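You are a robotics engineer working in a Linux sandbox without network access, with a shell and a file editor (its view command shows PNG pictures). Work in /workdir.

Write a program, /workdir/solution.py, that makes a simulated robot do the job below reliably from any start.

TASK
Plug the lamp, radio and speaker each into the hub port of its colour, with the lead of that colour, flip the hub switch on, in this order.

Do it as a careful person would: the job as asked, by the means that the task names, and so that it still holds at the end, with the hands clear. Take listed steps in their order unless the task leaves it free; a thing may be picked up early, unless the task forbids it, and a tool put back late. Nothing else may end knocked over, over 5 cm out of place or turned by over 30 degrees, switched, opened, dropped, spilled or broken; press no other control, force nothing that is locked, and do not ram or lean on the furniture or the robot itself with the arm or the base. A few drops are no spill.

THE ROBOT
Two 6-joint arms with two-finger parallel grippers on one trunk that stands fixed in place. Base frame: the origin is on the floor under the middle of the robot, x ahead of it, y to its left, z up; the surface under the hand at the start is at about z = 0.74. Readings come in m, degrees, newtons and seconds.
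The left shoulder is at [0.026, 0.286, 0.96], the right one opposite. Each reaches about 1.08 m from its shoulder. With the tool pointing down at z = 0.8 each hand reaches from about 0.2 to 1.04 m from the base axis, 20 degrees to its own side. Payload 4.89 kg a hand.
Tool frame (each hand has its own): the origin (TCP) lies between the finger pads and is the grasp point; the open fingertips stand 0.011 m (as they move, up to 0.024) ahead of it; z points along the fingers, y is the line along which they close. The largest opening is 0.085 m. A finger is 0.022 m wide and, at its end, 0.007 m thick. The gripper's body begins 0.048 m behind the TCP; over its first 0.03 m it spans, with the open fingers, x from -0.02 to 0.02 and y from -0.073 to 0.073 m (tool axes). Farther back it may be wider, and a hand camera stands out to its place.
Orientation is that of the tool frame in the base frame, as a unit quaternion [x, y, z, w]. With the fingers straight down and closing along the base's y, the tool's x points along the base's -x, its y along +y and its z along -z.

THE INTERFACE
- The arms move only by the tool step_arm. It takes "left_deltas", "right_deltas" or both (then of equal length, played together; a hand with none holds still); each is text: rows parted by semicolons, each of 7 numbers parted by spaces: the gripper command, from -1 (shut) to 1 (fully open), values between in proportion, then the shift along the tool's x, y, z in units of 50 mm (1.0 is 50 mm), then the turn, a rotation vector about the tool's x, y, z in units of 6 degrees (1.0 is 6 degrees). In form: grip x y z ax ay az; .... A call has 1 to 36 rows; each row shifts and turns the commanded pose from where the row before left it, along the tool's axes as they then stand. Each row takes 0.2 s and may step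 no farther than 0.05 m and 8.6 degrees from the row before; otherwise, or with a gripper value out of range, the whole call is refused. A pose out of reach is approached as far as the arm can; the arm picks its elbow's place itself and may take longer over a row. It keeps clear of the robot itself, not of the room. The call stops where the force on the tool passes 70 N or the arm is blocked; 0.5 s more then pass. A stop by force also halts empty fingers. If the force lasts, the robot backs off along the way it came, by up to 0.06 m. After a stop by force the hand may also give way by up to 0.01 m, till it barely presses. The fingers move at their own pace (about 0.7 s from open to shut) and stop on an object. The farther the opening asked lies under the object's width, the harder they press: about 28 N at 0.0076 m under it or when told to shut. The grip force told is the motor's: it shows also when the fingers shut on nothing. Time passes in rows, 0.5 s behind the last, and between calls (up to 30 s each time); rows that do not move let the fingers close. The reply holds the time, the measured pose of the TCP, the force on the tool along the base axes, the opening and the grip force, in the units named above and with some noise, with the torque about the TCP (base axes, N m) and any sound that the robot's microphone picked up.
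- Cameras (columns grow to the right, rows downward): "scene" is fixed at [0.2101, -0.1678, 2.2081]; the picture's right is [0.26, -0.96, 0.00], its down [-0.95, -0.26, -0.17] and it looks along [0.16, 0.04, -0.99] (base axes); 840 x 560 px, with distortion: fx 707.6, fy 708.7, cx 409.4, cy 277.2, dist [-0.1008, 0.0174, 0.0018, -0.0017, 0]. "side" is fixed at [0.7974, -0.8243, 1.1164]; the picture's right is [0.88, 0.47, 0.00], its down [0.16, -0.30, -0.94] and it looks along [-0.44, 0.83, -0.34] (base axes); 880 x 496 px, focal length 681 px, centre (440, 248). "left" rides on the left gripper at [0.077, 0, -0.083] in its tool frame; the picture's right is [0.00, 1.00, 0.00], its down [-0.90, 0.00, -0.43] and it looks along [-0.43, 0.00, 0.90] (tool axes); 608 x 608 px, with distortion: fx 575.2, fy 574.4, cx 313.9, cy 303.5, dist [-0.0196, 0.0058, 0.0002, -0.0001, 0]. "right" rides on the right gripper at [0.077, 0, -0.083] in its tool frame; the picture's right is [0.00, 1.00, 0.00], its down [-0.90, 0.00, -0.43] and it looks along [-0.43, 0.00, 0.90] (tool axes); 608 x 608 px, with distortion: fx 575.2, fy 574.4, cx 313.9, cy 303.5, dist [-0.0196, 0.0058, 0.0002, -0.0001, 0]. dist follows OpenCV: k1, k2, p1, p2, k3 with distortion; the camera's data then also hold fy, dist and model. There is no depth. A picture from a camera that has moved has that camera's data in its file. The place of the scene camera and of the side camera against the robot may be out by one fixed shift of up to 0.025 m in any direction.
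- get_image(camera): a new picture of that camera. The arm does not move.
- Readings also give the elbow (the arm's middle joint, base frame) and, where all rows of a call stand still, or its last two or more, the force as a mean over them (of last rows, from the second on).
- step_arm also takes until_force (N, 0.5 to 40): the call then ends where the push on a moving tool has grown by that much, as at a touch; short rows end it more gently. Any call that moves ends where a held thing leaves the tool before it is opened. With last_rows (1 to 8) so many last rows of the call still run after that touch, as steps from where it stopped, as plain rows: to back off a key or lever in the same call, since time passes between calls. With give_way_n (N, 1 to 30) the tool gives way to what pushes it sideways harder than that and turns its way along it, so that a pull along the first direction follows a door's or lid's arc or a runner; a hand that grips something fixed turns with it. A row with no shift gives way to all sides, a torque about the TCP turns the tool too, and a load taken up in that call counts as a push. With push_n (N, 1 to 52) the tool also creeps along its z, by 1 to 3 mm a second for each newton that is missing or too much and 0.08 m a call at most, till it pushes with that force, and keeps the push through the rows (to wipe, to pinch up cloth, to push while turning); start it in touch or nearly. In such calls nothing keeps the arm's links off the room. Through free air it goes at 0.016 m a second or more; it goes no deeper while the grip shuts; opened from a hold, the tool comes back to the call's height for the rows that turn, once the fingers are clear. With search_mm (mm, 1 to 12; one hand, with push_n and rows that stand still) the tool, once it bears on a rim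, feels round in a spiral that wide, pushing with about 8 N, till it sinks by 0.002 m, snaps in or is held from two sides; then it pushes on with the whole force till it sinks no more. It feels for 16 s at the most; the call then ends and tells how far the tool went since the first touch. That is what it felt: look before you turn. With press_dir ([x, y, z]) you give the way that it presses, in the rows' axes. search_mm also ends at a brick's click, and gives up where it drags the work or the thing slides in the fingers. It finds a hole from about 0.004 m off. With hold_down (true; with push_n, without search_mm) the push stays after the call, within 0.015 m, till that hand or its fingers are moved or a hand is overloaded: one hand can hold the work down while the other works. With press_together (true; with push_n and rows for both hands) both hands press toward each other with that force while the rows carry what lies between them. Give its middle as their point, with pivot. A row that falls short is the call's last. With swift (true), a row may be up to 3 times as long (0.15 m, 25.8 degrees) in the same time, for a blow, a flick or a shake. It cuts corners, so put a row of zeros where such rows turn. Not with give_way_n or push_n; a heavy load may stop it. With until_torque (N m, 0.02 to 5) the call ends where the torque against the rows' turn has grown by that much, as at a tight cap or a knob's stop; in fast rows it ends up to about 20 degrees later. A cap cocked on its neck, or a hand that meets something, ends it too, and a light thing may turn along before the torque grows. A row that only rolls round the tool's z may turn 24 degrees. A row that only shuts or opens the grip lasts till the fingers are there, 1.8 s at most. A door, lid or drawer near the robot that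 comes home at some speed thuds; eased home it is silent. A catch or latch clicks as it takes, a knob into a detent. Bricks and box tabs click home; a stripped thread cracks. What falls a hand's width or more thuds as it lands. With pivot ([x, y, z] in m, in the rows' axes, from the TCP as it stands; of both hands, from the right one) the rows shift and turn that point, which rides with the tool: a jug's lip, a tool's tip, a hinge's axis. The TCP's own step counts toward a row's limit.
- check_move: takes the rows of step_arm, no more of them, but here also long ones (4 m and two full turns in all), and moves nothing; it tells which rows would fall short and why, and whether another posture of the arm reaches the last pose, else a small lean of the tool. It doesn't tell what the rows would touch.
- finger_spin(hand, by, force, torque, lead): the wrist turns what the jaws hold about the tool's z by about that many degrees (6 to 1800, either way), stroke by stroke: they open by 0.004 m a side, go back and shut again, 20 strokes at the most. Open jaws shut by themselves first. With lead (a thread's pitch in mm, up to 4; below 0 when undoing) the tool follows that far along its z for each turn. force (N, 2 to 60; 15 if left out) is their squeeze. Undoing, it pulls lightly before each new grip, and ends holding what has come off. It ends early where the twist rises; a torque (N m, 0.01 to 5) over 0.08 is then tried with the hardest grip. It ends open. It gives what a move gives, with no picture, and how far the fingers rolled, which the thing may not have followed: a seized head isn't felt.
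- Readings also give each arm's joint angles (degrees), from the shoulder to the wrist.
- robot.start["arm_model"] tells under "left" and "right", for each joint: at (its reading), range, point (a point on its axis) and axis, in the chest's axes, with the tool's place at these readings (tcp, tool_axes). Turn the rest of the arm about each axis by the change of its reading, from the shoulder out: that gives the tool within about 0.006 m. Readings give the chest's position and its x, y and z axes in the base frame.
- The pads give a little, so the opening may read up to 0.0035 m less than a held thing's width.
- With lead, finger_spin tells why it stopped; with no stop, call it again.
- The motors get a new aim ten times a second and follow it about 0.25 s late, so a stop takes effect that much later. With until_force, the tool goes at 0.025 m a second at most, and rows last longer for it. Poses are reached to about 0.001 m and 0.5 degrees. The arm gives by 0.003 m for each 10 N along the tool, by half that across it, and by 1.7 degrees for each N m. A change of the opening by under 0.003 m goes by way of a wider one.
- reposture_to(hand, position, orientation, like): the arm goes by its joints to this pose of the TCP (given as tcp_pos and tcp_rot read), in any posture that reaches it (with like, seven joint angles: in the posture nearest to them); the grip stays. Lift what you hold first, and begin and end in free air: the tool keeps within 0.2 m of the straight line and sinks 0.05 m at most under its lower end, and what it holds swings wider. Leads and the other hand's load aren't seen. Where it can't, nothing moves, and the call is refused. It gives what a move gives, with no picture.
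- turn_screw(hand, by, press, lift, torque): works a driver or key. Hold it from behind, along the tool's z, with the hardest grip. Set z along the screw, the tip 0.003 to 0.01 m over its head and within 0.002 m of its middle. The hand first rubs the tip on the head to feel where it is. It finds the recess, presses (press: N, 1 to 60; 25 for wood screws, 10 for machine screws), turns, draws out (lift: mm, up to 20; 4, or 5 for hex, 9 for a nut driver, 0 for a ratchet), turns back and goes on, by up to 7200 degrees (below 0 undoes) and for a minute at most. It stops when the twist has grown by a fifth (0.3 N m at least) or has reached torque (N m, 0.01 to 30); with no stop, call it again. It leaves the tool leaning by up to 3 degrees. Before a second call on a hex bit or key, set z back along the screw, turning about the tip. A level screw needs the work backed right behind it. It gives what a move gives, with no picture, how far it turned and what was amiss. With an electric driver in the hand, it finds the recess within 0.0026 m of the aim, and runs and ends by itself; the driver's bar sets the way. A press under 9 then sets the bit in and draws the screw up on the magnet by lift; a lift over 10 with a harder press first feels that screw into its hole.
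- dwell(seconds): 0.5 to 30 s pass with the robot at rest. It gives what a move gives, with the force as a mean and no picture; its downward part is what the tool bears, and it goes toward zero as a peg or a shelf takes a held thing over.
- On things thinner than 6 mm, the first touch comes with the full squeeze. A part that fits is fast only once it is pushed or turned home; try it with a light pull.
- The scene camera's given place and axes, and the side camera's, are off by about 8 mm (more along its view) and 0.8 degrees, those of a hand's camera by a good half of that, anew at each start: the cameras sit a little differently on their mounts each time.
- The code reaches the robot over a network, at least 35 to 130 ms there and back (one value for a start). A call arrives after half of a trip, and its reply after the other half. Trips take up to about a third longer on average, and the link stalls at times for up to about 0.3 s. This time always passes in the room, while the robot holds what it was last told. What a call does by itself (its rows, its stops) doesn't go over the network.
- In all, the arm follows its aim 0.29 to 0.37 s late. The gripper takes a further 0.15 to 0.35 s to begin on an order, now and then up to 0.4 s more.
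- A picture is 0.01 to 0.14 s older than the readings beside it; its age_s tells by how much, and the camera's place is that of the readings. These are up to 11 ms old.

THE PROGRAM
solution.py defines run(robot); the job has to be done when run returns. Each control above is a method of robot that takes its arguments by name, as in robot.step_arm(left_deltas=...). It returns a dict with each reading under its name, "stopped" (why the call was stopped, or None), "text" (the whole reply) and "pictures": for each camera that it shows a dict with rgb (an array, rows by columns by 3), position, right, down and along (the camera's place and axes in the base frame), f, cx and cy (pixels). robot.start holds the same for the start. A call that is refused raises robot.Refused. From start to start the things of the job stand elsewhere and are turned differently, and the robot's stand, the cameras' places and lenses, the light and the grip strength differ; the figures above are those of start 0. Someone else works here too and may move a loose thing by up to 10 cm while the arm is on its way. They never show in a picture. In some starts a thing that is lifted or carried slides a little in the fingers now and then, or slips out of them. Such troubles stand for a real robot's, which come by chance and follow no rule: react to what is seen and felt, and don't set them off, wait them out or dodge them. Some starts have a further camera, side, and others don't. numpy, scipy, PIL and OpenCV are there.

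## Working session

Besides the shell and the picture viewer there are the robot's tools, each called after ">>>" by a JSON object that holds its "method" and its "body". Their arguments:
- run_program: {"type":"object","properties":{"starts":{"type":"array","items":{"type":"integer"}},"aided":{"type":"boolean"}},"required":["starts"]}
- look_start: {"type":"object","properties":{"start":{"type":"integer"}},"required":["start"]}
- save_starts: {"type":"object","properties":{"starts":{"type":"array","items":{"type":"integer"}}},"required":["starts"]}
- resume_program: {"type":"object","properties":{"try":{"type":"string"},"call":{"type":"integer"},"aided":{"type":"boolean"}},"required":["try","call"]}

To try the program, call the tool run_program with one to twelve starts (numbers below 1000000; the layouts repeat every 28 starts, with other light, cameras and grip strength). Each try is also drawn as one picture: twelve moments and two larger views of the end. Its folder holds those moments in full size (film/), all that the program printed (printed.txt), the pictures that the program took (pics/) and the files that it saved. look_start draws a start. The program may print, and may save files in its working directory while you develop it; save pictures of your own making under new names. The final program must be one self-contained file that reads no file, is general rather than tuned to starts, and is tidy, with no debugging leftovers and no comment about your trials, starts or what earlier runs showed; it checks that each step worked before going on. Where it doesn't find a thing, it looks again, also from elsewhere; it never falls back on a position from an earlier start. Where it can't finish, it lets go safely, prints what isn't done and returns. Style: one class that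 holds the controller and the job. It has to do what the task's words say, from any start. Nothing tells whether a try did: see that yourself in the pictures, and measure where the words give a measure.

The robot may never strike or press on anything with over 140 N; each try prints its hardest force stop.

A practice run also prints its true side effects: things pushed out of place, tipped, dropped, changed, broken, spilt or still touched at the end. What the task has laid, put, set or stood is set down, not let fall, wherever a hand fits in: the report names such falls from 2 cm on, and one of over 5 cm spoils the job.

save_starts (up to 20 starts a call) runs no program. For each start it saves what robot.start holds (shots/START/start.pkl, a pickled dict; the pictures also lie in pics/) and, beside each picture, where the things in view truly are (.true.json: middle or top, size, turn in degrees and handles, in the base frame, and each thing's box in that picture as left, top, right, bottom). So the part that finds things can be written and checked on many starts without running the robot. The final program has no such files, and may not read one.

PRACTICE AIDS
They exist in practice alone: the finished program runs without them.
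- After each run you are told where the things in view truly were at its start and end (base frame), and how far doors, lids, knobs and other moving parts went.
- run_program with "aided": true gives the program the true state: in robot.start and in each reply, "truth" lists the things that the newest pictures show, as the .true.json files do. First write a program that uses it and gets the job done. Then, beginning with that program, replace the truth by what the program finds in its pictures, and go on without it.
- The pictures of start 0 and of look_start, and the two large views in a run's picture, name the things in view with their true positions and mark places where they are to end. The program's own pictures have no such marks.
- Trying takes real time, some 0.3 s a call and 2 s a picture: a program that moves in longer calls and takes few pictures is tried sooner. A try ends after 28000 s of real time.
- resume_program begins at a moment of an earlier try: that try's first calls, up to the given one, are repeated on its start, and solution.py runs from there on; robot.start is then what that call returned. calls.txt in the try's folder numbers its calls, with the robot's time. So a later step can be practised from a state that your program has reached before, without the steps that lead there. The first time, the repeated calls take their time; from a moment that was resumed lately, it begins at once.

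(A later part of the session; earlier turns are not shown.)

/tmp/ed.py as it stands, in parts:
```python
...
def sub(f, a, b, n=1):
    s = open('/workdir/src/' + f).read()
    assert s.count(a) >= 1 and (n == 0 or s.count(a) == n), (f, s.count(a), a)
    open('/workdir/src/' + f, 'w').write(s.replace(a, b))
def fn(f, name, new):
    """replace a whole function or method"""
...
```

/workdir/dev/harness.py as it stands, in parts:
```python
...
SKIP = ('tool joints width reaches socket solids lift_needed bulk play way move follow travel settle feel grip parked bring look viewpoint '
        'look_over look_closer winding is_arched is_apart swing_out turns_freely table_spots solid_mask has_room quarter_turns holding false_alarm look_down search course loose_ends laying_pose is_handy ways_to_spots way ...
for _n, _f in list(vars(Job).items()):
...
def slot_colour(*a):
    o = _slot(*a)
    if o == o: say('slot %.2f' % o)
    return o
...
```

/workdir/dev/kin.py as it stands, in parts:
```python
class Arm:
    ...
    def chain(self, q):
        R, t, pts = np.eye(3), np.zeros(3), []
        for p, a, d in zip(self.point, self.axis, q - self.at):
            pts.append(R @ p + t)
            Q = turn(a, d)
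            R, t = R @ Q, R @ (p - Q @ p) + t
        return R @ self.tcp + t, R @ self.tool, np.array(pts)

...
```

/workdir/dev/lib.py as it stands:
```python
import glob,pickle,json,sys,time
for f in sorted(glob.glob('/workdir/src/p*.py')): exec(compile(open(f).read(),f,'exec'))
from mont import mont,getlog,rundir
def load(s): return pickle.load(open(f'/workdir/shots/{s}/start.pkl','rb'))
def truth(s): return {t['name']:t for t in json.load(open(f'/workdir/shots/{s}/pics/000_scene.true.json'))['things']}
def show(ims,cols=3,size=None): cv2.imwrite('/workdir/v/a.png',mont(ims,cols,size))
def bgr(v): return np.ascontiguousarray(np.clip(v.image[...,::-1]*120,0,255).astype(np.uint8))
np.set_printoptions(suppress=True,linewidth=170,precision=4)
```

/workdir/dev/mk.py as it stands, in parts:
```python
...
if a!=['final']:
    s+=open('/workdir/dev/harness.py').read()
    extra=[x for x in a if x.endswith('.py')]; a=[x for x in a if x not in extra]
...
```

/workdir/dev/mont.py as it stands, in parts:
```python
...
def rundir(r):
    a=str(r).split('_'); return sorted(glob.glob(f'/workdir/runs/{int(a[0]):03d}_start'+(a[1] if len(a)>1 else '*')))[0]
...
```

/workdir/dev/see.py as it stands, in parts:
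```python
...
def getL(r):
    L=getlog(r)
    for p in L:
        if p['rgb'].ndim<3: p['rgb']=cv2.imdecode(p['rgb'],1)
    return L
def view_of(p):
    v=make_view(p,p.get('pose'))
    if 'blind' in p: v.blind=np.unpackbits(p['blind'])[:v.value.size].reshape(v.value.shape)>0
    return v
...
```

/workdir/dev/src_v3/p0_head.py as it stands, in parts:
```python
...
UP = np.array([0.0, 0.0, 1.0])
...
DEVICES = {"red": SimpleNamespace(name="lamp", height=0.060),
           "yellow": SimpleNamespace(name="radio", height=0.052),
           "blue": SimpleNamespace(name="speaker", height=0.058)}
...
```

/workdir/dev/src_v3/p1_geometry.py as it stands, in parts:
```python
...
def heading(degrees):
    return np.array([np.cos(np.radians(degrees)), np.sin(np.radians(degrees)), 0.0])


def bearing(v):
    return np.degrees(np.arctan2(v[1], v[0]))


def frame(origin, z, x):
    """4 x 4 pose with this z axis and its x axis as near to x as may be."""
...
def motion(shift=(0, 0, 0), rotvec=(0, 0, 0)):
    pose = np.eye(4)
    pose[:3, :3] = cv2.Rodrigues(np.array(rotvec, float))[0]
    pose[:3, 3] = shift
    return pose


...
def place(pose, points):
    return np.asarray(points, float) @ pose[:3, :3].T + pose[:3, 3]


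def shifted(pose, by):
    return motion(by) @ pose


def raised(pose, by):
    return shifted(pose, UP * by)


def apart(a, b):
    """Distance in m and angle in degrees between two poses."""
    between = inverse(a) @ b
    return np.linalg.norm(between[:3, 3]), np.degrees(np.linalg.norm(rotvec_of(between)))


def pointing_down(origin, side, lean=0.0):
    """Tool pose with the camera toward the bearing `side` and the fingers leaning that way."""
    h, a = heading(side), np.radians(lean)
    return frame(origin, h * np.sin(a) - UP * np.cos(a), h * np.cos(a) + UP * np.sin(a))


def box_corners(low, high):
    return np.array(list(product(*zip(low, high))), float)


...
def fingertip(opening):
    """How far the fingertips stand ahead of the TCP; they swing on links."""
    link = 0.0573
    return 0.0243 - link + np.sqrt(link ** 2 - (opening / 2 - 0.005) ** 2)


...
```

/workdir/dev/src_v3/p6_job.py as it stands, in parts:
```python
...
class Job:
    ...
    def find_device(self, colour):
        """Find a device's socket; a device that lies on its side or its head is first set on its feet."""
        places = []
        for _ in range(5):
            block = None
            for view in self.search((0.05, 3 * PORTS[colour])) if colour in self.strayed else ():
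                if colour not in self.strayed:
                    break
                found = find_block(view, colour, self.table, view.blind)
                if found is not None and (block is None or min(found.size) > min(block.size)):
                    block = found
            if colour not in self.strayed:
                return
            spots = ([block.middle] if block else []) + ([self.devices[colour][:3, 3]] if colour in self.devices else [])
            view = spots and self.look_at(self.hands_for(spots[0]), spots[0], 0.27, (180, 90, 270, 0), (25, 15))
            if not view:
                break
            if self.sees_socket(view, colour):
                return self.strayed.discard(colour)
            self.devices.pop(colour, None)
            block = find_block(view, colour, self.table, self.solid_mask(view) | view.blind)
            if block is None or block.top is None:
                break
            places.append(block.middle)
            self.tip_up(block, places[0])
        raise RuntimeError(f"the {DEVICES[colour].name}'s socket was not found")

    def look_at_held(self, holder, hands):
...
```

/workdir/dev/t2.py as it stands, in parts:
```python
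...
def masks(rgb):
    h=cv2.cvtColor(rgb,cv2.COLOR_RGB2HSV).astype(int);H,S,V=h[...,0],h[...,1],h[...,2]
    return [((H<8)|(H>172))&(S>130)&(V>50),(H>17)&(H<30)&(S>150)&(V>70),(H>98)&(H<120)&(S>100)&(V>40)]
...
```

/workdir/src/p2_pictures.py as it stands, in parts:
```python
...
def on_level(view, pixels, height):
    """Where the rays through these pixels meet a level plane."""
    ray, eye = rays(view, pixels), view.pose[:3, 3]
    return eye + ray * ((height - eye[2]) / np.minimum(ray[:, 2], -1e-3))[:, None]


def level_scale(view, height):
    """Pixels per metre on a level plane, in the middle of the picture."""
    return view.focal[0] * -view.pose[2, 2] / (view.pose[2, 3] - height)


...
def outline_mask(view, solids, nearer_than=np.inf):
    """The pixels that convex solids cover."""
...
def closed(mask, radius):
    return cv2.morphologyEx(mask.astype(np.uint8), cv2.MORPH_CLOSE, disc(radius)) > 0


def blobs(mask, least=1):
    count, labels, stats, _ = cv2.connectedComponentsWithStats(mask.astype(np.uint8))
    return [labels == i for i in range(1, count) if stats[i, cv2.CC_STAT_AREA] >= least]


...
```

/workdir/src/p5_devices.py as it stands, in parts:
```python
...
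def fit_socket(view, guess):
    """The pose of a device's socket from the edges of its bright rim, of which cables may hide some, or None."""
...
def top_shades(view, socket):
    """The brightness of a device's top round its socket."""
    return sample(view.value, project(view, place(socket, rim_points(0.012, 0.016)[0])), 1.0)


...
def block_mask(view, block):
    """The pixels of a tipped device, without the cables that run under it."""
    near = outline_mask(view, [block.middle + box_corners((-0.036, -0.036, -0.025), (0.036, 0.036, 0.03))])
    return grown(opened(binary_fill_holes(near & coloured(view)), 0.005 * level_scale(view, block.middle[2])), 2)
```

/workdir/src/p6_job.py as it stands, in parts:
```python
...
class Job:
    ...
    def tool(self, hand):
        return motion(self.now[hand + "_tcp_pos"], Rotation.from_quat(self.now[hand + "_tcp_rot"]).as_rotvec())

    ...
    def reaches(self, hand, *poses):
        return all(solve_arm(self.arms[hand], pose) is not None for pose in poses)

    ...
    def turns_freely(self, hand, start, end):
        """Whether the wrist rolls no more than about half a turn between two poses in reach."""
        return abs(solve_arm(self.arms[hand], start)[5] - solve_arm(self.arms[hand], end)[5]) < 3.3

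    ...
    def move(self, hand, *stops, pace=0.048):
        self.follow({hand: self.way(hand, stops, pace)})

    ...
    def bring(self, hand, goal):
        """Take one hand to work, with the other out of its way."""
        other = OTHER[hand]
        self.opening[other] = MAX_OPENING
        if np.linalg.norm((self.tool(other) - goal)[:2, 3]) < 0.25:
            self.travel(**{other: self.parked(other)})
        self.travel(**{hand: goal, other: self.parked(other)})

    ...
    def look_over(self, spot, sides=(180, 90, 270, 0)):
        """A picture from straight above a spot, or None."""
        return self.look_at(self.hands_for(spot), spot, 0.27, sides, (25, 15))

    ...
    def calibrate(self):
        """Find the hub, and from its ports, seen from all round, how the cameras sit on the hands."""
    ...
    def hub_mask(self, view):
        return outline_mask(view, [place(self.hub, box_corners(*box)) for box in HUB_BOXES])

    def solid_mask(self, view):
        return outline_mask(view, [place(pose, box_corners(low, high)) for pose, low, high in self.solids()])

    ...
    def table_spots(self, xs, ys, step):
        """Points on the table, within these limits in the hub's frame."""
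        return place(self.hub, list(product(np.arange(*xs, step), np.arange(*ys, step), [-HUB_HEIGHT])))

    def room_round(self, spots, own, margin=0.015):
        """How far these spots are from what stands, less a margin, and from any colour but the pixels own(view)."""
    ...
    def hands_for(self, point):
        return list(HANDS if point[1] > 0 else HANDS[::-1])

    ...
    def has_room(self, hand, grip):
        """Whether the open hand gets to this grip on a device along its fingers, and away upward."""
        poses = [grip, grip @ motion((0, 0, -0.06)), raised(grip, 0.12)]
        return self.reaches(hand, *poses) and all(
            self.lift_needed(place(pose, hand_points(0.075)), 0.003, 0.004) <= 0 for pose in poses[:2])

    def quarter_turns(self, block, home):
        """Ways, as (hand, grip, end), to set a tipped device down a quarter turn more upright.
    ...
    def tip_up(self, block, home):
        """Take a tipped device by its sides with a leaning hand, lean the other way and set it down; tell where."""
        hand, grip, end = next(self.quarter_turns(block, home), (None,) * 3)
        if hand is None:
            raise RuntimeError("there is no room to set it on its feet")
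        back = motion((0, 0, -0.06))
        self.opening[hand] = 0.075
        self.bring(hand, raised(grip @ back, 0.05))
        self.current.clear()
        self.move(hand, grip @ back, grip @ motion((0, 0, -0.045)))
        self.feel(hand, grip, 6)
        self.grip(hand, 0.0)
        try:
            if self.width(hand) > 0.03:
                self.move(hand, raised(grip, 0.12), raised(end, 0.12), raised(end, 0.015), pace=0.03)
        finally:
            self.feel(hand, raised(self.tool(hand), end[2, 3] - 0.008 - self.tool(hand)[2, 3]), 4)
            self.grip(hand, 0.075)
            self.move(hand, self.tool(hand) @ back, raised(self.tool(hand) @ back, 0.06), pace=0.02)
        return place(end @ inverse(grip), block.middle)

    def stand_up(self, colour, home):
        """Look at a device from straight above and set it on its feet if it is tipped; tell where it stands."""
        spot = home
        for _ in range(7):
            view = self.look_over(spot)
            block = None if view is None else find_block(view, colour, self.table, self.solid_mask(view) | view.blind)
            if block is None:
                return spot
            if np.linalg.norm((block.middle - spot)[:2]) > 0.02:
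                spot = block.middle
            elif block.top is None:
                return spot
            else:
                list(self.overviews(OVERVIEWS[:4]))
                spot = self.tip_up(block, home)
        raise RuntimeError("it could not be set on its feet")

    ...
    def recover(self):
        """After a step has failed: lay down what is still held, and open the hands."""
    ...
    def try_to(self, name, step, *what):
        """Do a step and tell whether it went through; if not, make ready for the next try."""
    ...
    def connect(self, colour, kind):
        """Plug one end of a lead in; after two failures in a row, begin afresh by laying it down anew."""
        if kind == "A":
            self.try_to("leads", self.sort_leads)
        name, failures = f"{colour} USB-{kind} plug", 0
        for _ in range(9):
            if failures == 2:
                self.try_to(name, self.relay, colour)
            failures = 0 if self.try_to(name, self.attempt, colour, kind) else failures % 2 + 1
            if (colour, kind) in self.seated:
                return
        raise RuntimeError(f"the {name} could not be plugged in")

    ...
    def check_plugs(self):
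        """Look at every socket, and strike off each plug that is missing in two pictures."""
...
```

View /workdir/v/a.png

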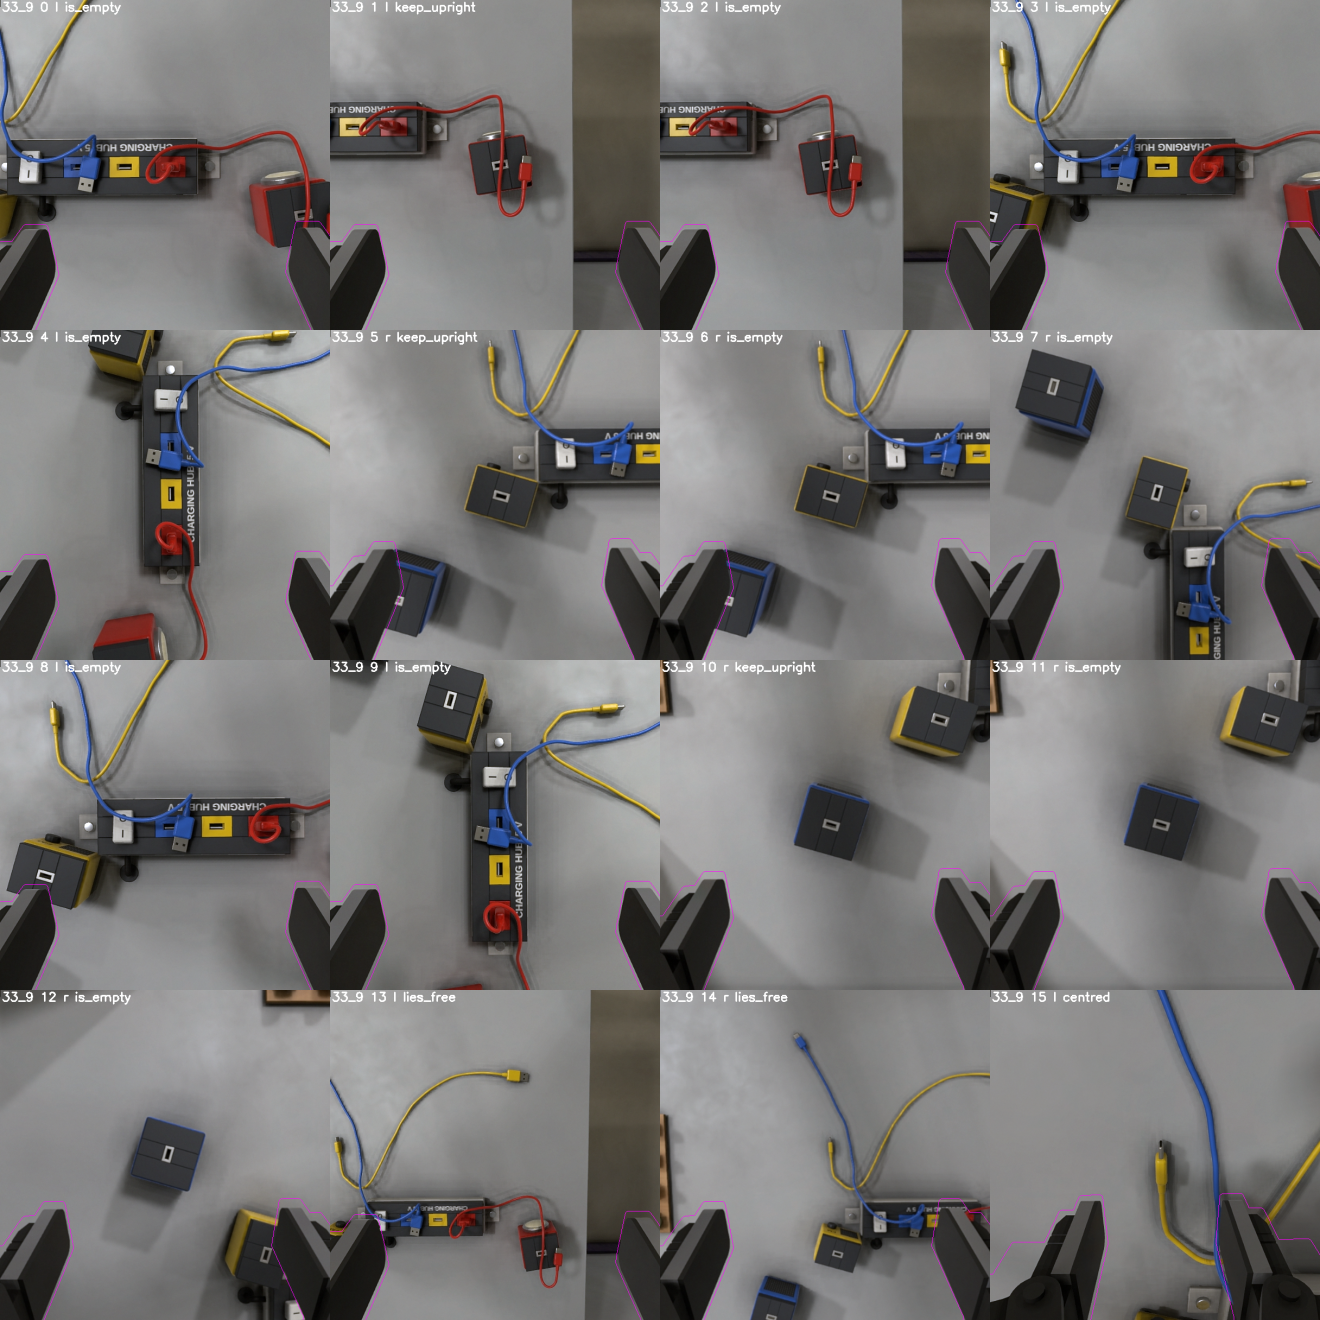

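```bash
cd /workdir/dev && cat > e42.py <<'EOF'
from ed import *
fn('p5_devices.py','find_sockets','''
def is_free(view, colour, socket):
    """Whether a device's socket shows no plug of this colour."""
    slot = outline_mask(view, [place(socket, box_corners((-0.003, -0.005, 0), (0.003, 0.005, 0)))])
    return np.sum(view.masks[colour] & slot) < 0.5 * np.sum(slot)


def stands_on(view, colour, socket):
    """Whether the block under a socket has this colour."""
    block = outline_mask(view, [place(socket, box_corners((-0.03, -0.032, -DEVICES[colour].height), (0.03, 0.032, 0)))])
    areas = {name: np.sum(mask & block) / level_scale(view, socket[2, 3]) ** 2 for name, mask in view.masks.items()}
    return areas[colour] == max(areas.values()) and areas[colour] > 100e-6


def find_sockets(view, height, ignore):
    """The rough poses of the sockets in view at this height: bright rims on a dark top."""
    scale = level_scale(view, height)
    around = cv2.morphologyEx(view.value, cv2.MORPH_OPEN, np.ones((int(0.013 * scale) | 1,) * 2, np.uint8))
    bright = (view.value > 1.5 * around + 0.08) & (view.saturation < 0.35) & (around < 0.62) & ~view.blind & ~ignore
    for blob in blobs(closed(bright, max(1, 0.0005 * scale)), 30e-6 * scale ** 2):
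        hull = cv2.convexHull(np.argwhere(blob)[:, ::-1].astype(np.int32))[:, 0]
        middle, size, turned = cv2.minAreaRect(on_level(view, hull, height)[:, :2].astype(np.float32))
        if 0.0055 < min(size) < 0.0105 and 0.011 < max(size) < 0.0175:
            pose = frame(np.array([*middle, height]), UP, heading(turned + 90 * (size[0] > size[1])))
            if np.mean(top_shades(view, pose) < 0.7 * np.median(view.value[blob])) > 0.7:
                yield pose


def free_sockets(view, colour, guesses):
    """The poses of those of these sockets that are clearly seen and have no plug in them."""
    fits = [fit_socket(view, guess) for guess in guesses]
    return [socket for socket in fits if socket is not None and is_free(view, colour, socket)]
''')
fn('p6_job.py','note_devices','''
    def note_devices(self, view):
        """Take down where the devices in view stand; tell which of them were seen."""
        hub, seen = self.hub_mask(view), set()
        for colour, device in DEVICES.items():
            guesses = () if (colour, "C") in self.seated else find_sockets(view, self.table + device.height, hub)
            sockets = free_sockets(view, colour, [guess for guess in guesses if stands_on(view, colour, guess)])
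            if len(sockets) == 1:
                self.devices[colour] = sockets[0]
                seen.add(colour)
        self.strayed -= seen
        return seen
''')
fn('p6_job.py','is_empty','''
    def is_empty(self, colour, kind, sides):
        """Whether a socket is seen to be empty from straight above."""
        socket = self.socket(colour, kind)
        view = self.look_over(socket[:3, 3], sides)
        if view is None:
            return False
        if kind == "A":
            return slot_colour(view, socket) < 0.6
        near = [pose for pose in find_sockets(view, socket[2, 3], self.hub_mask(view)) if apart(pose, socket)[0] < 0.035]
        return bool(free_sockets(view, colour, [socket, *near]))
''')
EOF
python3 e42.py; cat > t41.py <<'EOF'
from see import *
import pickle
for r,idx in (('33_9',(2,6,7,11,12)),):
    L=getL(r); sn=pickle.loads(pickle.load(open(rundir(r)+'/snaps.pkl','rb'))[0][3])
    for i,c in zip(idx,('red','yellow','yellow','blue','blue')):
        v=view_of(L[i]); s=sn['devices'][c]
        near=[p for p in find_sockets(v,s[2,3],np.zeros_like(v.blind)) if apart(p,s)[0]<0.035]
        print(i,c,len(near),len(free_sockets(v,c,[s,*near])))
for r,i in (('32_9',73),('32_27',75)):
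    v=view_of(getL(r)[i]); print(r,len(free_sockets(v,'blue',find_sockets(v,0.798,np.zeros_like(v.blind)))))
EOF
python3 t41.py
cat > x_knock.py <<'EOF'
def DEV(job):
    job.calibrate()
    for c in DEVICES: job.try_to(c, job.find_device, c)
    seed = int(job.now['left_joint angles'][0] * 1000 + job.hub[0, 3] * 1e5) % 3
    colour = 'red'
    job.connect(colour, 'A'); job.connect(colour, 'C')
    s = job.devices[colour]; way = bearing(s[:3, 0] * np.sign(s[1, 0] + s[0, 0]) if seed % 2 else s[:3, 1] * np.sign(s[0, 1] + s[1, 1]))
    s = s[:3, 3]; hand = job.hands_for(s)[0]
    job.opening[hand] = 0.0
    a = pointing_down(s - heading(way) * 0.025 + UP * (0.008 + fingertip(0)), way + 180)
    if not job.reaches(hand, a): a = pointing_down(a[:3, 3], way)
    job.bring(hand, raised(a, 0.06))
    job.move(hand, a, shifted(a, heading(way) * 0.06), shifted(a, heading(way) * 0.085 - UP * 0.005), pace=0.02)
    job.move(hand, raised(job.tool(hand), 0.1))
    job.check_plugs(); job.recover()
EOF
cd .. && python3 dev/mk.py dev/x_knock.py && python3 dev/lint.py
```

```text
2 red 0 1
6 yellow 1 2
7 yellow 1 2
11 blue 1 2
12 blue 1 2
32_9 0
32_27 0
unused []
lines 2037 long [1996]
```

>>> {"method": "run_program", "body": {"starts": [9,27,1,6], "aided": true}}

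```text
start 9: the program ran to its end; ended at 325 s after 165 calls; force stops 0; side effects: none; picture: runs/034_start9/film.png
truly, at the start (base frame, m): short red lead middle [0.58, -0.002, 0.742]; red lead usb-a plug middle [0.532, 0.188, 0.744], turned -168.0 degrees; red lead usb-c plug middle [0.622, -0.189, 0.743], turned 12.0 degrees; short yellow lead middle [0.581, 0.077, 0.742]; yellow lead usb-a plug middle [0.53, 0.265, 0.744], turned -166.0 degrees; yellow lead usb-c plug middle [0.625, -0.11, 0.743], turned 9.0 degrees; short blue lead middle [0.547, 0.002, 0.743]; blue lead usb-a plug middle [0.59, 0.192, 0.744], turned 170.0 degrees; blue lead usb-c plug middle [0.509, -0.185, 0.743], turned -12.0 degrees; hub switch middle [0.645, 0.04, 0.772], turned to -12.0 degrees (shut -12.0, open 12.0); red lamp middle [0.68, 0.262, 0.77], turned -80.0 degrees; green cell middle [0.558, -0.31, 0.761], turned 90.0 degrees; green cell middle [0.513, -0.31, 0.761], turned -90.0 degrees; green cell middle [0.603, -0.31, 0.761], turned 90.0 degrees; green cell middle [0.648, -0.31, 0.761], turned -90.0 degrees; cell rest middle [0.58, -0.31, 0.75], turned -90.0 degrees
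truly, at the end (base frame, m): short red lead middle [0.675, 0.206, 0.786]; red lead usb-a plug middle [0.645, 0.16, 0.777], turned -90.0 degrees; red lead usb-c plug middle [0.706, 0.209, 0.808], turned -170.0 degrees; short yellow lead middle [0.446, 0.04, 0.742]; yellow lead usb-a plug middle [0.444, 0.235, 0.745], turned -179.0 degrees; yellow lead usb-c plug middle [0.447, -0.151, 0.743], turned 1.0 degrees; short blue lead middle [0.369, 0.04, 0.742]; blue lead usb-a plug middle [0.37, 0.234, 0.745], turned -179.0 degrees; blue lead usb-c plug middle [0.362, -0.152, 0.743], turned -3.0 degrees; hub switch middle [0.645, 0.04, 0.772], turned to -12.0 degrees (shut -12.0, open 12.0); battery case middle [0.545, -0.52, 0.751], turned -90.0 degrees; green cell middle [0.513, -0.31, 0.761], turned -90.0 degrees; green cell middle [0.558, -0.31, 0.761], turned 90.0 degrees; green cell middle [0.603, -0.31, 0.761], turned 90.0 degrees; cell rest middle [0.58, -0.31, 0.75], turned -90.0 degrees; orange case lid middle [0.67, -0.52, 0.748], turned -90.0 degrees
truly, parts that move: hub switch turns from -12 (shut) to 12 (open) degrees: -12 at the start, -12 to -12 on the way, -12 at the end

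start 27: the program ran to its end; ended at 414 s after 196 calls; force stops 0; side effects: none; picture: runs/034_start27/film.png
truly, at the start (base frame, m): short red lead middle [0.662, -0.107, 0.742]; red lead usb-a plug middle [0.642, 0.088, 0.744], turned -174.0 degrees; red lead usb-c plug middle [0.681, -0.298, 0.743], turned 6.0 degrees; short yellow lead middle [0.59, -0.049, 0.742]; yellow lead usb-a plug middle [0.586, 0.146, 0.744], turned -179.0 degrees; yellow lead usb-c plug middle [0.595, -0.241, 0.743], turned 1.0 degrees; short blue lead middle [0.483, -0.019, 0.742]; blue lead usb-a plug middle [0.424, 0.168, 0.744], turned -162.0 degrees; blue lead usb-c plug middle [0.541, -0.202, 0.743], turned 18.0 degrees; hub switch middle [0.695, -0.06, 0.772], turned to -12.0 degrees (shut -12.0, open 12.0); green cell middle [0.563, -0.41, 0.761], turned -90.0 degrees; green cell middle [0.608, -0.41, 0.761], turned 90.0 degrees; green cell middle [0.653, -0.41, 0.761], turned 90.0 degrees; cell rest middle [0.63, -0.41, 0.75], turned -90.0 degrees; green cell middle [0.698, -0.41, 0.761], turned -90.0 degrees; red lamp middle [0.751, 0.081, 0.77], turned -94.0 degrees
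truly, at the end (base frame, m): short red lead middle [0.715, 0.093, 0.794]; red lead usb-a plug middle [0.695, 0.06, 0.777], turned -90.0 degrees; red lead usb-c plug middle [0.764, 0.078, 0.808], turned 5.0 degrees; short yellow lead middle [0.493, -0.064, 0.742]; yellow lead usb-a plug middle [0.494, 0.13, 0.745], turned -180.0 degrees; yellow lead usb-c plug middle [0.497, -0.256, 0.743], turned 1.0 degrees; short blue lead middle [0.424, -0.064, 0.742]; blue lead usb-a plug middle [0.418, 0.131, 0.745], turned -179.0 degrees; blue lead usb-c plug middle [0.428, -0.256, 0.743], turned 0.0 degrees; hub switch middle [0.695, -0.06, 0.772], turned to -12.0 degrees (shut -12.0, open 12.0); green cell middle [0.563, -0.41, 0.761], turned -90.0 degrees; green cell middle [0.608, -0.41, 0.761], turned 90.0 degrees; cell rest middle [0.63, -0.41, 0.75], turned -90.0 degrees; green cell middle [0.653, -0.41, 0.761], turned 90.0 degrees; battery case middle [0.595, -0.62, 0.751], turned -90.0 degrees; green cell middle [0.698, -0.41, 0.761], turned -90.0 degrees
truly, parts that move: hub switch turns from -12 (shut) to 12 (open) degrees: -12 at the start, -12 to -12 on the way, -12 at the end
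red USB-A plug: a move was stopped: stopped in row 1 (left hand): the held thing left the tool; the commanded pose is now the measured one

start 1: the program ran to its end; ended at 390 s after 185 calls; force stops 0; side effects: ch lamp tipped; picture: runs/034_start1/film.png
truly, at the start (base frame, m): short red lead middle [0.496, -0.051, 0.742]; red lead usb-a plug middle [0.535, 0.14, 0.744], turned 168.0 degrees; red lead usb-c plug middle [0.458, -0.239, 0.743], turned -11.0 degrees; short yellow lead middle [0.573, -0.129, 0.742]; yellow lead usb-a plug middle [0.565, 0.067, 0.744], turned -177.0 degrees; yellow lead usb-c plug middle [0.582, -0.321, 0.743], turned 3.0 degrees; short blue lead middle [0.459, -0.115, 0.742]; blue lead usb-a plug middle [0.474, 0.08, 0.744], turned 176.0 degrees; blue lead usb-c plug middle [0.444, -0.306, 0.743], turned -3.0 degrees; hub switch middle [0.645, -0.11, 0.772], turned to -12.0 degrees (shut -12.0, open 12.0); blue speaker middle [0.666, -0.292, 0.769], turned -67.0 degrees; green cell middle [0.603, -0.46, 0.761], turned 90.0 degrees; green cell middle [0.558, -0.46, 0.761], turned 90.0 degrees; green cell middle [0.648, -0.46, 0.761], turned -90.0 degrees; green cell middle [0.513, -0.46, 0.761], turned -90.0 degrees; red lamp middle [0.712, 0.015, 0.77], turned -106.0 degrees
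truly, at the end (base frame, m): short red lead middle [0.695, -0.016, 0.793]; red lead usb-a plug middle [0.645, 0.01, 0.777], turned -90.0 degrees; red lead usb-c plug middle [0.713, -0.066, 0.766], turned 178.0 degrees; short yellow lead middle [0.417, -0.106, 0.742]; yellow lead usb-a plug middle [0.416, 0.089, 0.745], turned 180.0 degrees; yellow lead usb-c plug middle [0.419, -0.298, 0.743], turned 1.0 degrees; short blue lead middle [0.371, -0.108, 0.742]; blue lead usb-a plug middle [0.371, 0.087, 0.745], turned -180.0 degrees; blue lead usb-c plug middle [0.371, -0.299, 0.743], turned -1.0 degrees; hub switch middle [0.645, -0.11, 0.772], turned to -12.0 degrees (shut -12.0, open 12.0); green cell middle [0.513, -0.46, 0.761], turned -90.0 degrees; green cell middle [0.558, -0.46, 0.761], turned 90.0 degrees; green cell middle [0.603, -0.46, 0.761], turned 90.0 degrees; cell rest middle [0.58, -0.46, 0.75], turned -90.0 degrees; green cell middle [0.648, -0.46, 0.761], turned -90.0 degrees; battery case middle [0.545, -0.67, 0.751], turned -90.0 degrees
truly, parts that move: hub switch turns from -12 (shut) to 12 (open) degrees: -12 at the start, -12 to -12 on the way, -12 at the end
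lamp: there is no room to set it on its feet

start 6: the program ran to its end; ended at 309 s after 163 calls; force stops 0; side effects: ch lamp tipped; picture: runs/034_start6/film.png
truly, at the start (base frame, m): short red lead middle [0.644, -0.065, 0.742]; red lead usb-a plug middle [0.641, 0.131, 0.744], turned -179.0 degrees; red lead usb-c plug middle [0.647, -0.257, 0.743], turned 1.0 degrees; short yellow lead middle [0.616, 0.056, 0.743]; yellow lead usb-a plug middle [0.562, 0.245, 0.744], turned -165.0 degrees; yellow lead usb-c plug middle [0.675, -0.126, 0.743], turned 18.0 degrees; short blue lead middle [0.549, -0.074, 0.742]; blue lead usb-a plug middle [0.495, 0.114, 0.744], turned -164.0 degrees; blue lead usb-c plug middle [0.601, -0.259, 0.743], turned 16.0 degrees; hub switch middle [0.695, -0.01, 0.772], turned to -12.0 degrees (shut -12.0, open 12.0); red lamp middle [0.762, 0.177, 0.77], turned -113.0 degrees; green cell middle [0.563, -0.36, 0.761], turned -90.0 degrees; green cell middle [0.608, -0.36, 0.761], turned 90.0 degrees; green cell middle [0.653, -0.36, 0.761], turned 90.0 degrees; cell rest middle [0.63, -0.36, 0.75], turned -90.0 degrees; green cell middle [0.698, -0.36, 0.761], turned -90.0 degrees
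truly, at the end (base frame, m): short red lead middle [0.755, 0.136, 0.781]; red lead usb-a plug middle [0.695, 0.11, 0.777], turned -90.0 degrees; red lead usb-c plug middle [0.831, 0.145, 0.764], turned -117.0 degrees; short yellow lead middle [0.488, -0.009, 0.742]; yellow lead usb-a plug middle [0.494, 0.186, 0.745], turned -179.0 degrees; yellow lead usb-c plug middle [0.475, -0.2, 0.743], turned -4.0 degrees; short blue lead middle [0.416, -0.008, 0.742]; blue lead usb-a plug middle [0.421, 0.186, 0.745], turned 179.0 degrees; blue lead usb-c plug middle [0.41, -0.2, 0.743], turned -3.0 degrees; hub switch middle [0.695, -0.01, 0.772], turned to -12.0 degrees (shut -12.0, open 12.0); green cell middle [0.563, -0.36, 0.761], turned -90.0 degrees; green cell middle [0.608, -0.36, 0.761], turned 90.0 degrees; battery case middle [0.595, -0.57, 0.751], turned -90.0 degrees; cell rest middle [0.63, -0.36, 0.75], turned -90.0 degrees; green cell middle [0.653, -0.36, 0.761], turned 90.0 degrees; green cell middle [0.698, -0.36, 0.761], turned -90.0 degrees
truly, parts that move: hub switch turns from -12 (shut) to 12 (open) degrees: -12 at the start, -12 to -12 on the way, -12 at the end
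lamp: there is no room to set it on its feet
```

```bash
cd /workdir && for s in 9 27 1 6; do sed -n '/check_plugs/,$p' runs/034_start$s/trace.txt | grep -v "slot\|is_empty" | cut -c1-150; done; python3 dev/see.py 34_9:-12,-11,-5,-4+34_27:-12,-11,-5,-4+34_1:-8,-7,-6,-5+34_6:-8,-7,-6,-5 4 330
```

```text
136 274.5 p36 check_plugs
138 276.3 p37  keep_upright red
140 278.1 p38   top 0.89
140 278.1 p38   stand_up red [0.682, 0.263, 0.8]
150 293.1 p43    tip_up [[0.687, 0.264, 0.765] [0.986, 0.169, 0.0] [-0.169, 0.986, 0.0] [0.0517 0.0518]] [0.682, 0.263, 0.8]
154 303.8 p43     shut left 52.3 20.8 <695.1 265.1 773.9 z-170/-45.0 x-170>
156 310.7 p43     ! 4  3 (left hand): the force on the tool changed by as much as was asked; the commanded pose now lies on the row's line, as far alo
158 314.8 p43    = tip_up [0.704, 0.21, 0.765]
162 320.0 p45   = stand_up [0.646, 0.162, 0.765]
164 321.6 p46 recover
165 324.6 p46 real 705 s
167 364.2 p40 check_plugs
169 367.4 p41  keep_upright red
171 369.0 p42   top 0.97
171 369.0 p42   stand_up red [0.754, 0.08, 0.8]
183 385.3 p48    tip_up [[0.756, 0.118, 0.765] [-0.067, 0.998, 0.0] [-0.067, 0.998, 0.0] [0.0495 0.0510]] [0.754, 0.08, 0.8]
187 395.9 p48     shut left 54.1 29.0 <754.7 125.4 774.4 z-86/-34.8 x-86>
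189 402.5 p48     ! 4  4 (left hand): the force on the tool changed by as much as was asked; the commanded pose now lies on the row's line, as far alo
191 406.5 p48    = tip_up [0.764, 0.081, 0.765]
193 408.9 p49   = stand_up [0.764, 0.081, 0.765]
195 410.3 p50 recover
196 413.6 p50 real 930 s
143 311.1 p34 check_plugs
145 312.8 p35  keep_upright red
147 314.4 p36   top 0.85
147 314.4 p36   stand_up red [0.714, 0.015, 0.8]
159 330.6 p42    tip_up [[0.744, 0.009, 0.765] [0.211, 0.977, 0.0] [-0.211, -0.977, 0.0] [0.0519 0.0511]] [0.714, 0.015, 0.8]
163 341.7 p42     shut left 60.9 20.6 <745.3 18.5 773.5 z-102/-35.2 x-102>
164 342.5 p42     !  2 (left hand): the held thing left the tool [0.0, 0.0, -4.0]
166 349.1 p42     ! 4  3 (left hand): the force on the tool changed by as much as was asked; the commanded pose now lies on the row's line, as far alo
168 352.9 p42    = tip_up [0.715, -0.03, 0.765]
181 378.8 p47    tip_up [[0.718, -0.031, 0.765] [-0.129, -0.992, 0.0] [-0.129, -0.992, 0.0] [0.0523 0.0487]] [0.714, 0.015, 0.8]
181 378.8 p47    X tip_up there is no room to set it on its feet
181 378.8 p47  recover
184 385.9 p48 recover
185 389.6 p48 real 839 s
143 279.2 p34 check_plugs
145 281.1 p35  keep_upright red
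147 282.6 p36   top 0.78
147 282.6 p36   stand_up red [0.765, 0.175, 0.8]
159 298.9 p42    tip_up [[0.799, 0.162, 0.765] [0.893, -0.451, 0.0] [-0.893, 0.451, 0.0] [0.0516 0.0517]] [0.765, 0.175, 0.8]
159 298.9 p42    X tip_up there is no room to set it on its feet
159 298.9 p42  recover
162 305.6 p43 recover
163 308.7 p43 real 672 s
```

View /workdir/v/a.png

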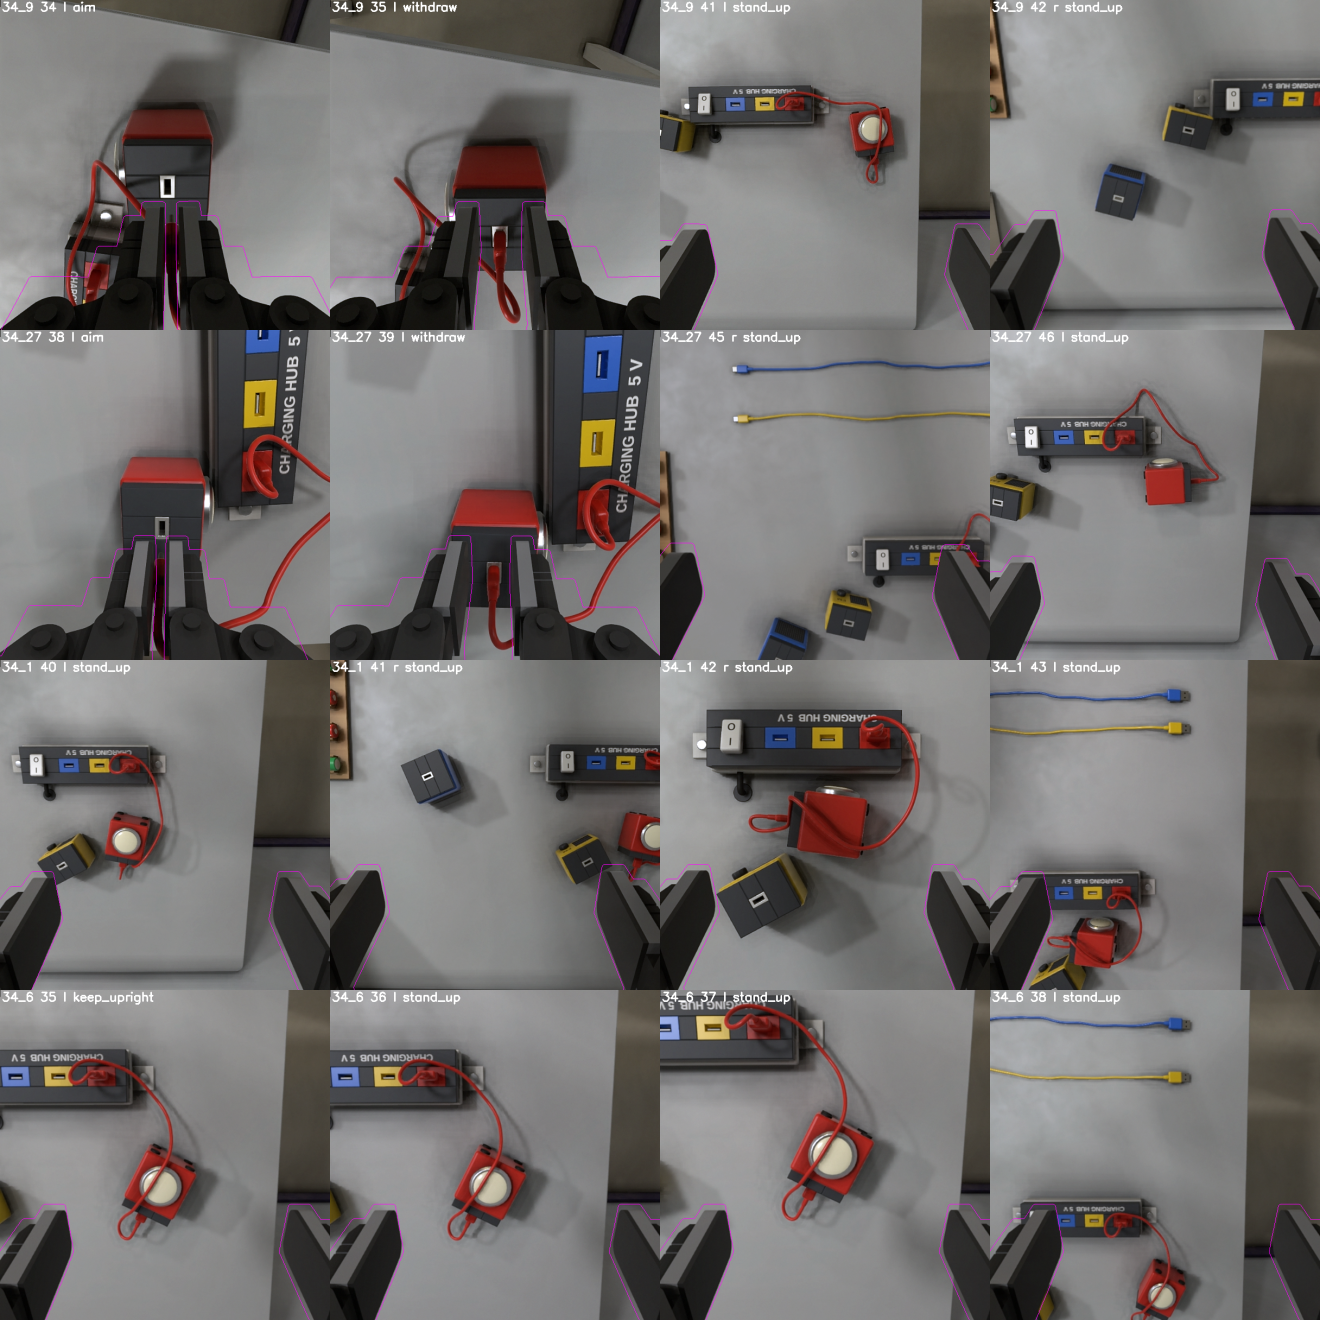

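```bash
cd /workdir/dev && cat > e43.py <<'EOF'
from ed import *
fn('p6_job.py','quarter_turns','''
    def set_ups(self, block, home, by):
        """Ways, as (hand, grip, end), to set a tipped device down more upright by a quarter turn or by none.

        It goes on a free spot near its home; one that needs a further turn goes in front of the hub first.
        """
        on_head, grips = block.top[2] < 0, []
        is_last = by > 0 and not on_head
        axes = (block.lengthwise, -block.lengthwise) if on_head else (np.cross(block.top, UP),)
        for high, hand, axis, lean, side in product((0.002, 0.01), self.hands_for(block.middle), axes,
                                                    np.radians((0, 10, -10)) - by / 2, (1, -1)):
            pose = motion(UP * high, axis * lean) @ frame(UP * 0.01, -UP, np.cross(axis, UP) * side)
            if self.has_room(hand, shifted(pose, block.middle)):
                grips.append((hand, axis, pose))
        spots = self.table_spots((-0.06, 0.12) if is_last else (-0.28, -0.1), (-0.28, 0.16), 0.01)
        room = self.room_round(spots, lambda view: self.solid_mask(view) | block_mask(view, block), -0.012)
        cost = np.linalg.norm(spots - home, axis=1) - 20 * np.minimum(room, 0.052)
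        for spot, yaw, (hand, axis, pose) in product(spots[np.argsort(cost)[:80:2]] + UP * 0.025,
                                                     np.radians((0, 45, -45, 90, -90, 135, -135, 180)), grips):
            grip = shifted(pose, block.middle)
            end, again = (motion(spot, UP * yaw) @ motion(rotvec=axis * a) @ pose for a in (by, by / 2 - np.pi / 4))
            if self.has_room(hand, end) and (is_last or self.has_room(hand, again)) and \\
                    self.turns_freely(hand, grip, end):
                yield hand, grip, end
''')
sub('p6_job.py','''        hand, grip, end = next(self.quarter_turns(block, home), (None,) * 3)
''','''        hand, grip, end = next(chain(self.set_ups(block, home, np.pi / 2), self.set_ups(block, home, 0)), (None,) * 3)
''')
sub('p6_job.py','''        for _ in range(7):
            view = self.look_over(spot)''','''        for _ in range(9):
            view = self.look_over(spot)''')
sub('p6_job.py','''            if block is None:
                return spot
            if np.linalg.norm((block.middle - spot)[:2]) > 0.02:
                spot = block.middle
            elif block.top is None:
                return spot
            else:
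''','''            if block is None or block.top is None:
                return spot
            if np.linalg.norm((block.middle - spot)[:2]) > 0.02:
                spot = block.middle
            else:
''')
sub('p6_job.py','''        near = [pose for pose in find_sockets(view, socket[2, 3], self.hub_mask(view)) if apart(pose, socket)[0] < 0.035]
        return bool(free_sockets(view, colour, [socket, *near]))
''','''        seen = find_sockets(view, socket[2, 3], self.hub_mask(view))
        return bool(free_sockets(view, colour, [socket] + [pose for pose in seen if apart(pose, socket)[0] < 0.035]))
''')
s=open('harness.py').read().replace('quarter_turns','set_ups'); open('harness.py','w').write(s)
s=open('x_knock.py').read().replace("def DEV(job):\n    job.calibrate()\n","def DEV(job):\n    job.calibrate()\n").replace("    colour = 'red'\n","    colour = 'red'\n    if W.n > 40: return job.recover()\n")
s=s.replace("    job.connect(colour, 'A'); job.connect(colour, 'C')","    job.sort_leads = lambda: None\n    job.connect(colour, 'A'); job.connect(colour, 'C')")
open('x_knock.py','w').write(s)
EOF
python3 e43.py; cd .. && python3 dev/mk.py dev/x_knock.py && python3 dev/lint.py; grep -n "find_device\|sort_leads" runs/034_start6/trace.txt | head -5
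```

```text
unused []
lines 2036 long []
3: 17  29.3 p8  find_device red
4: 20  37.3 p9  find_device yellow
5: 20  37.3 p9  find_device blue
6: 22  40.8 p10 sort_leads
78:103 212.8 p25  find_device red
```

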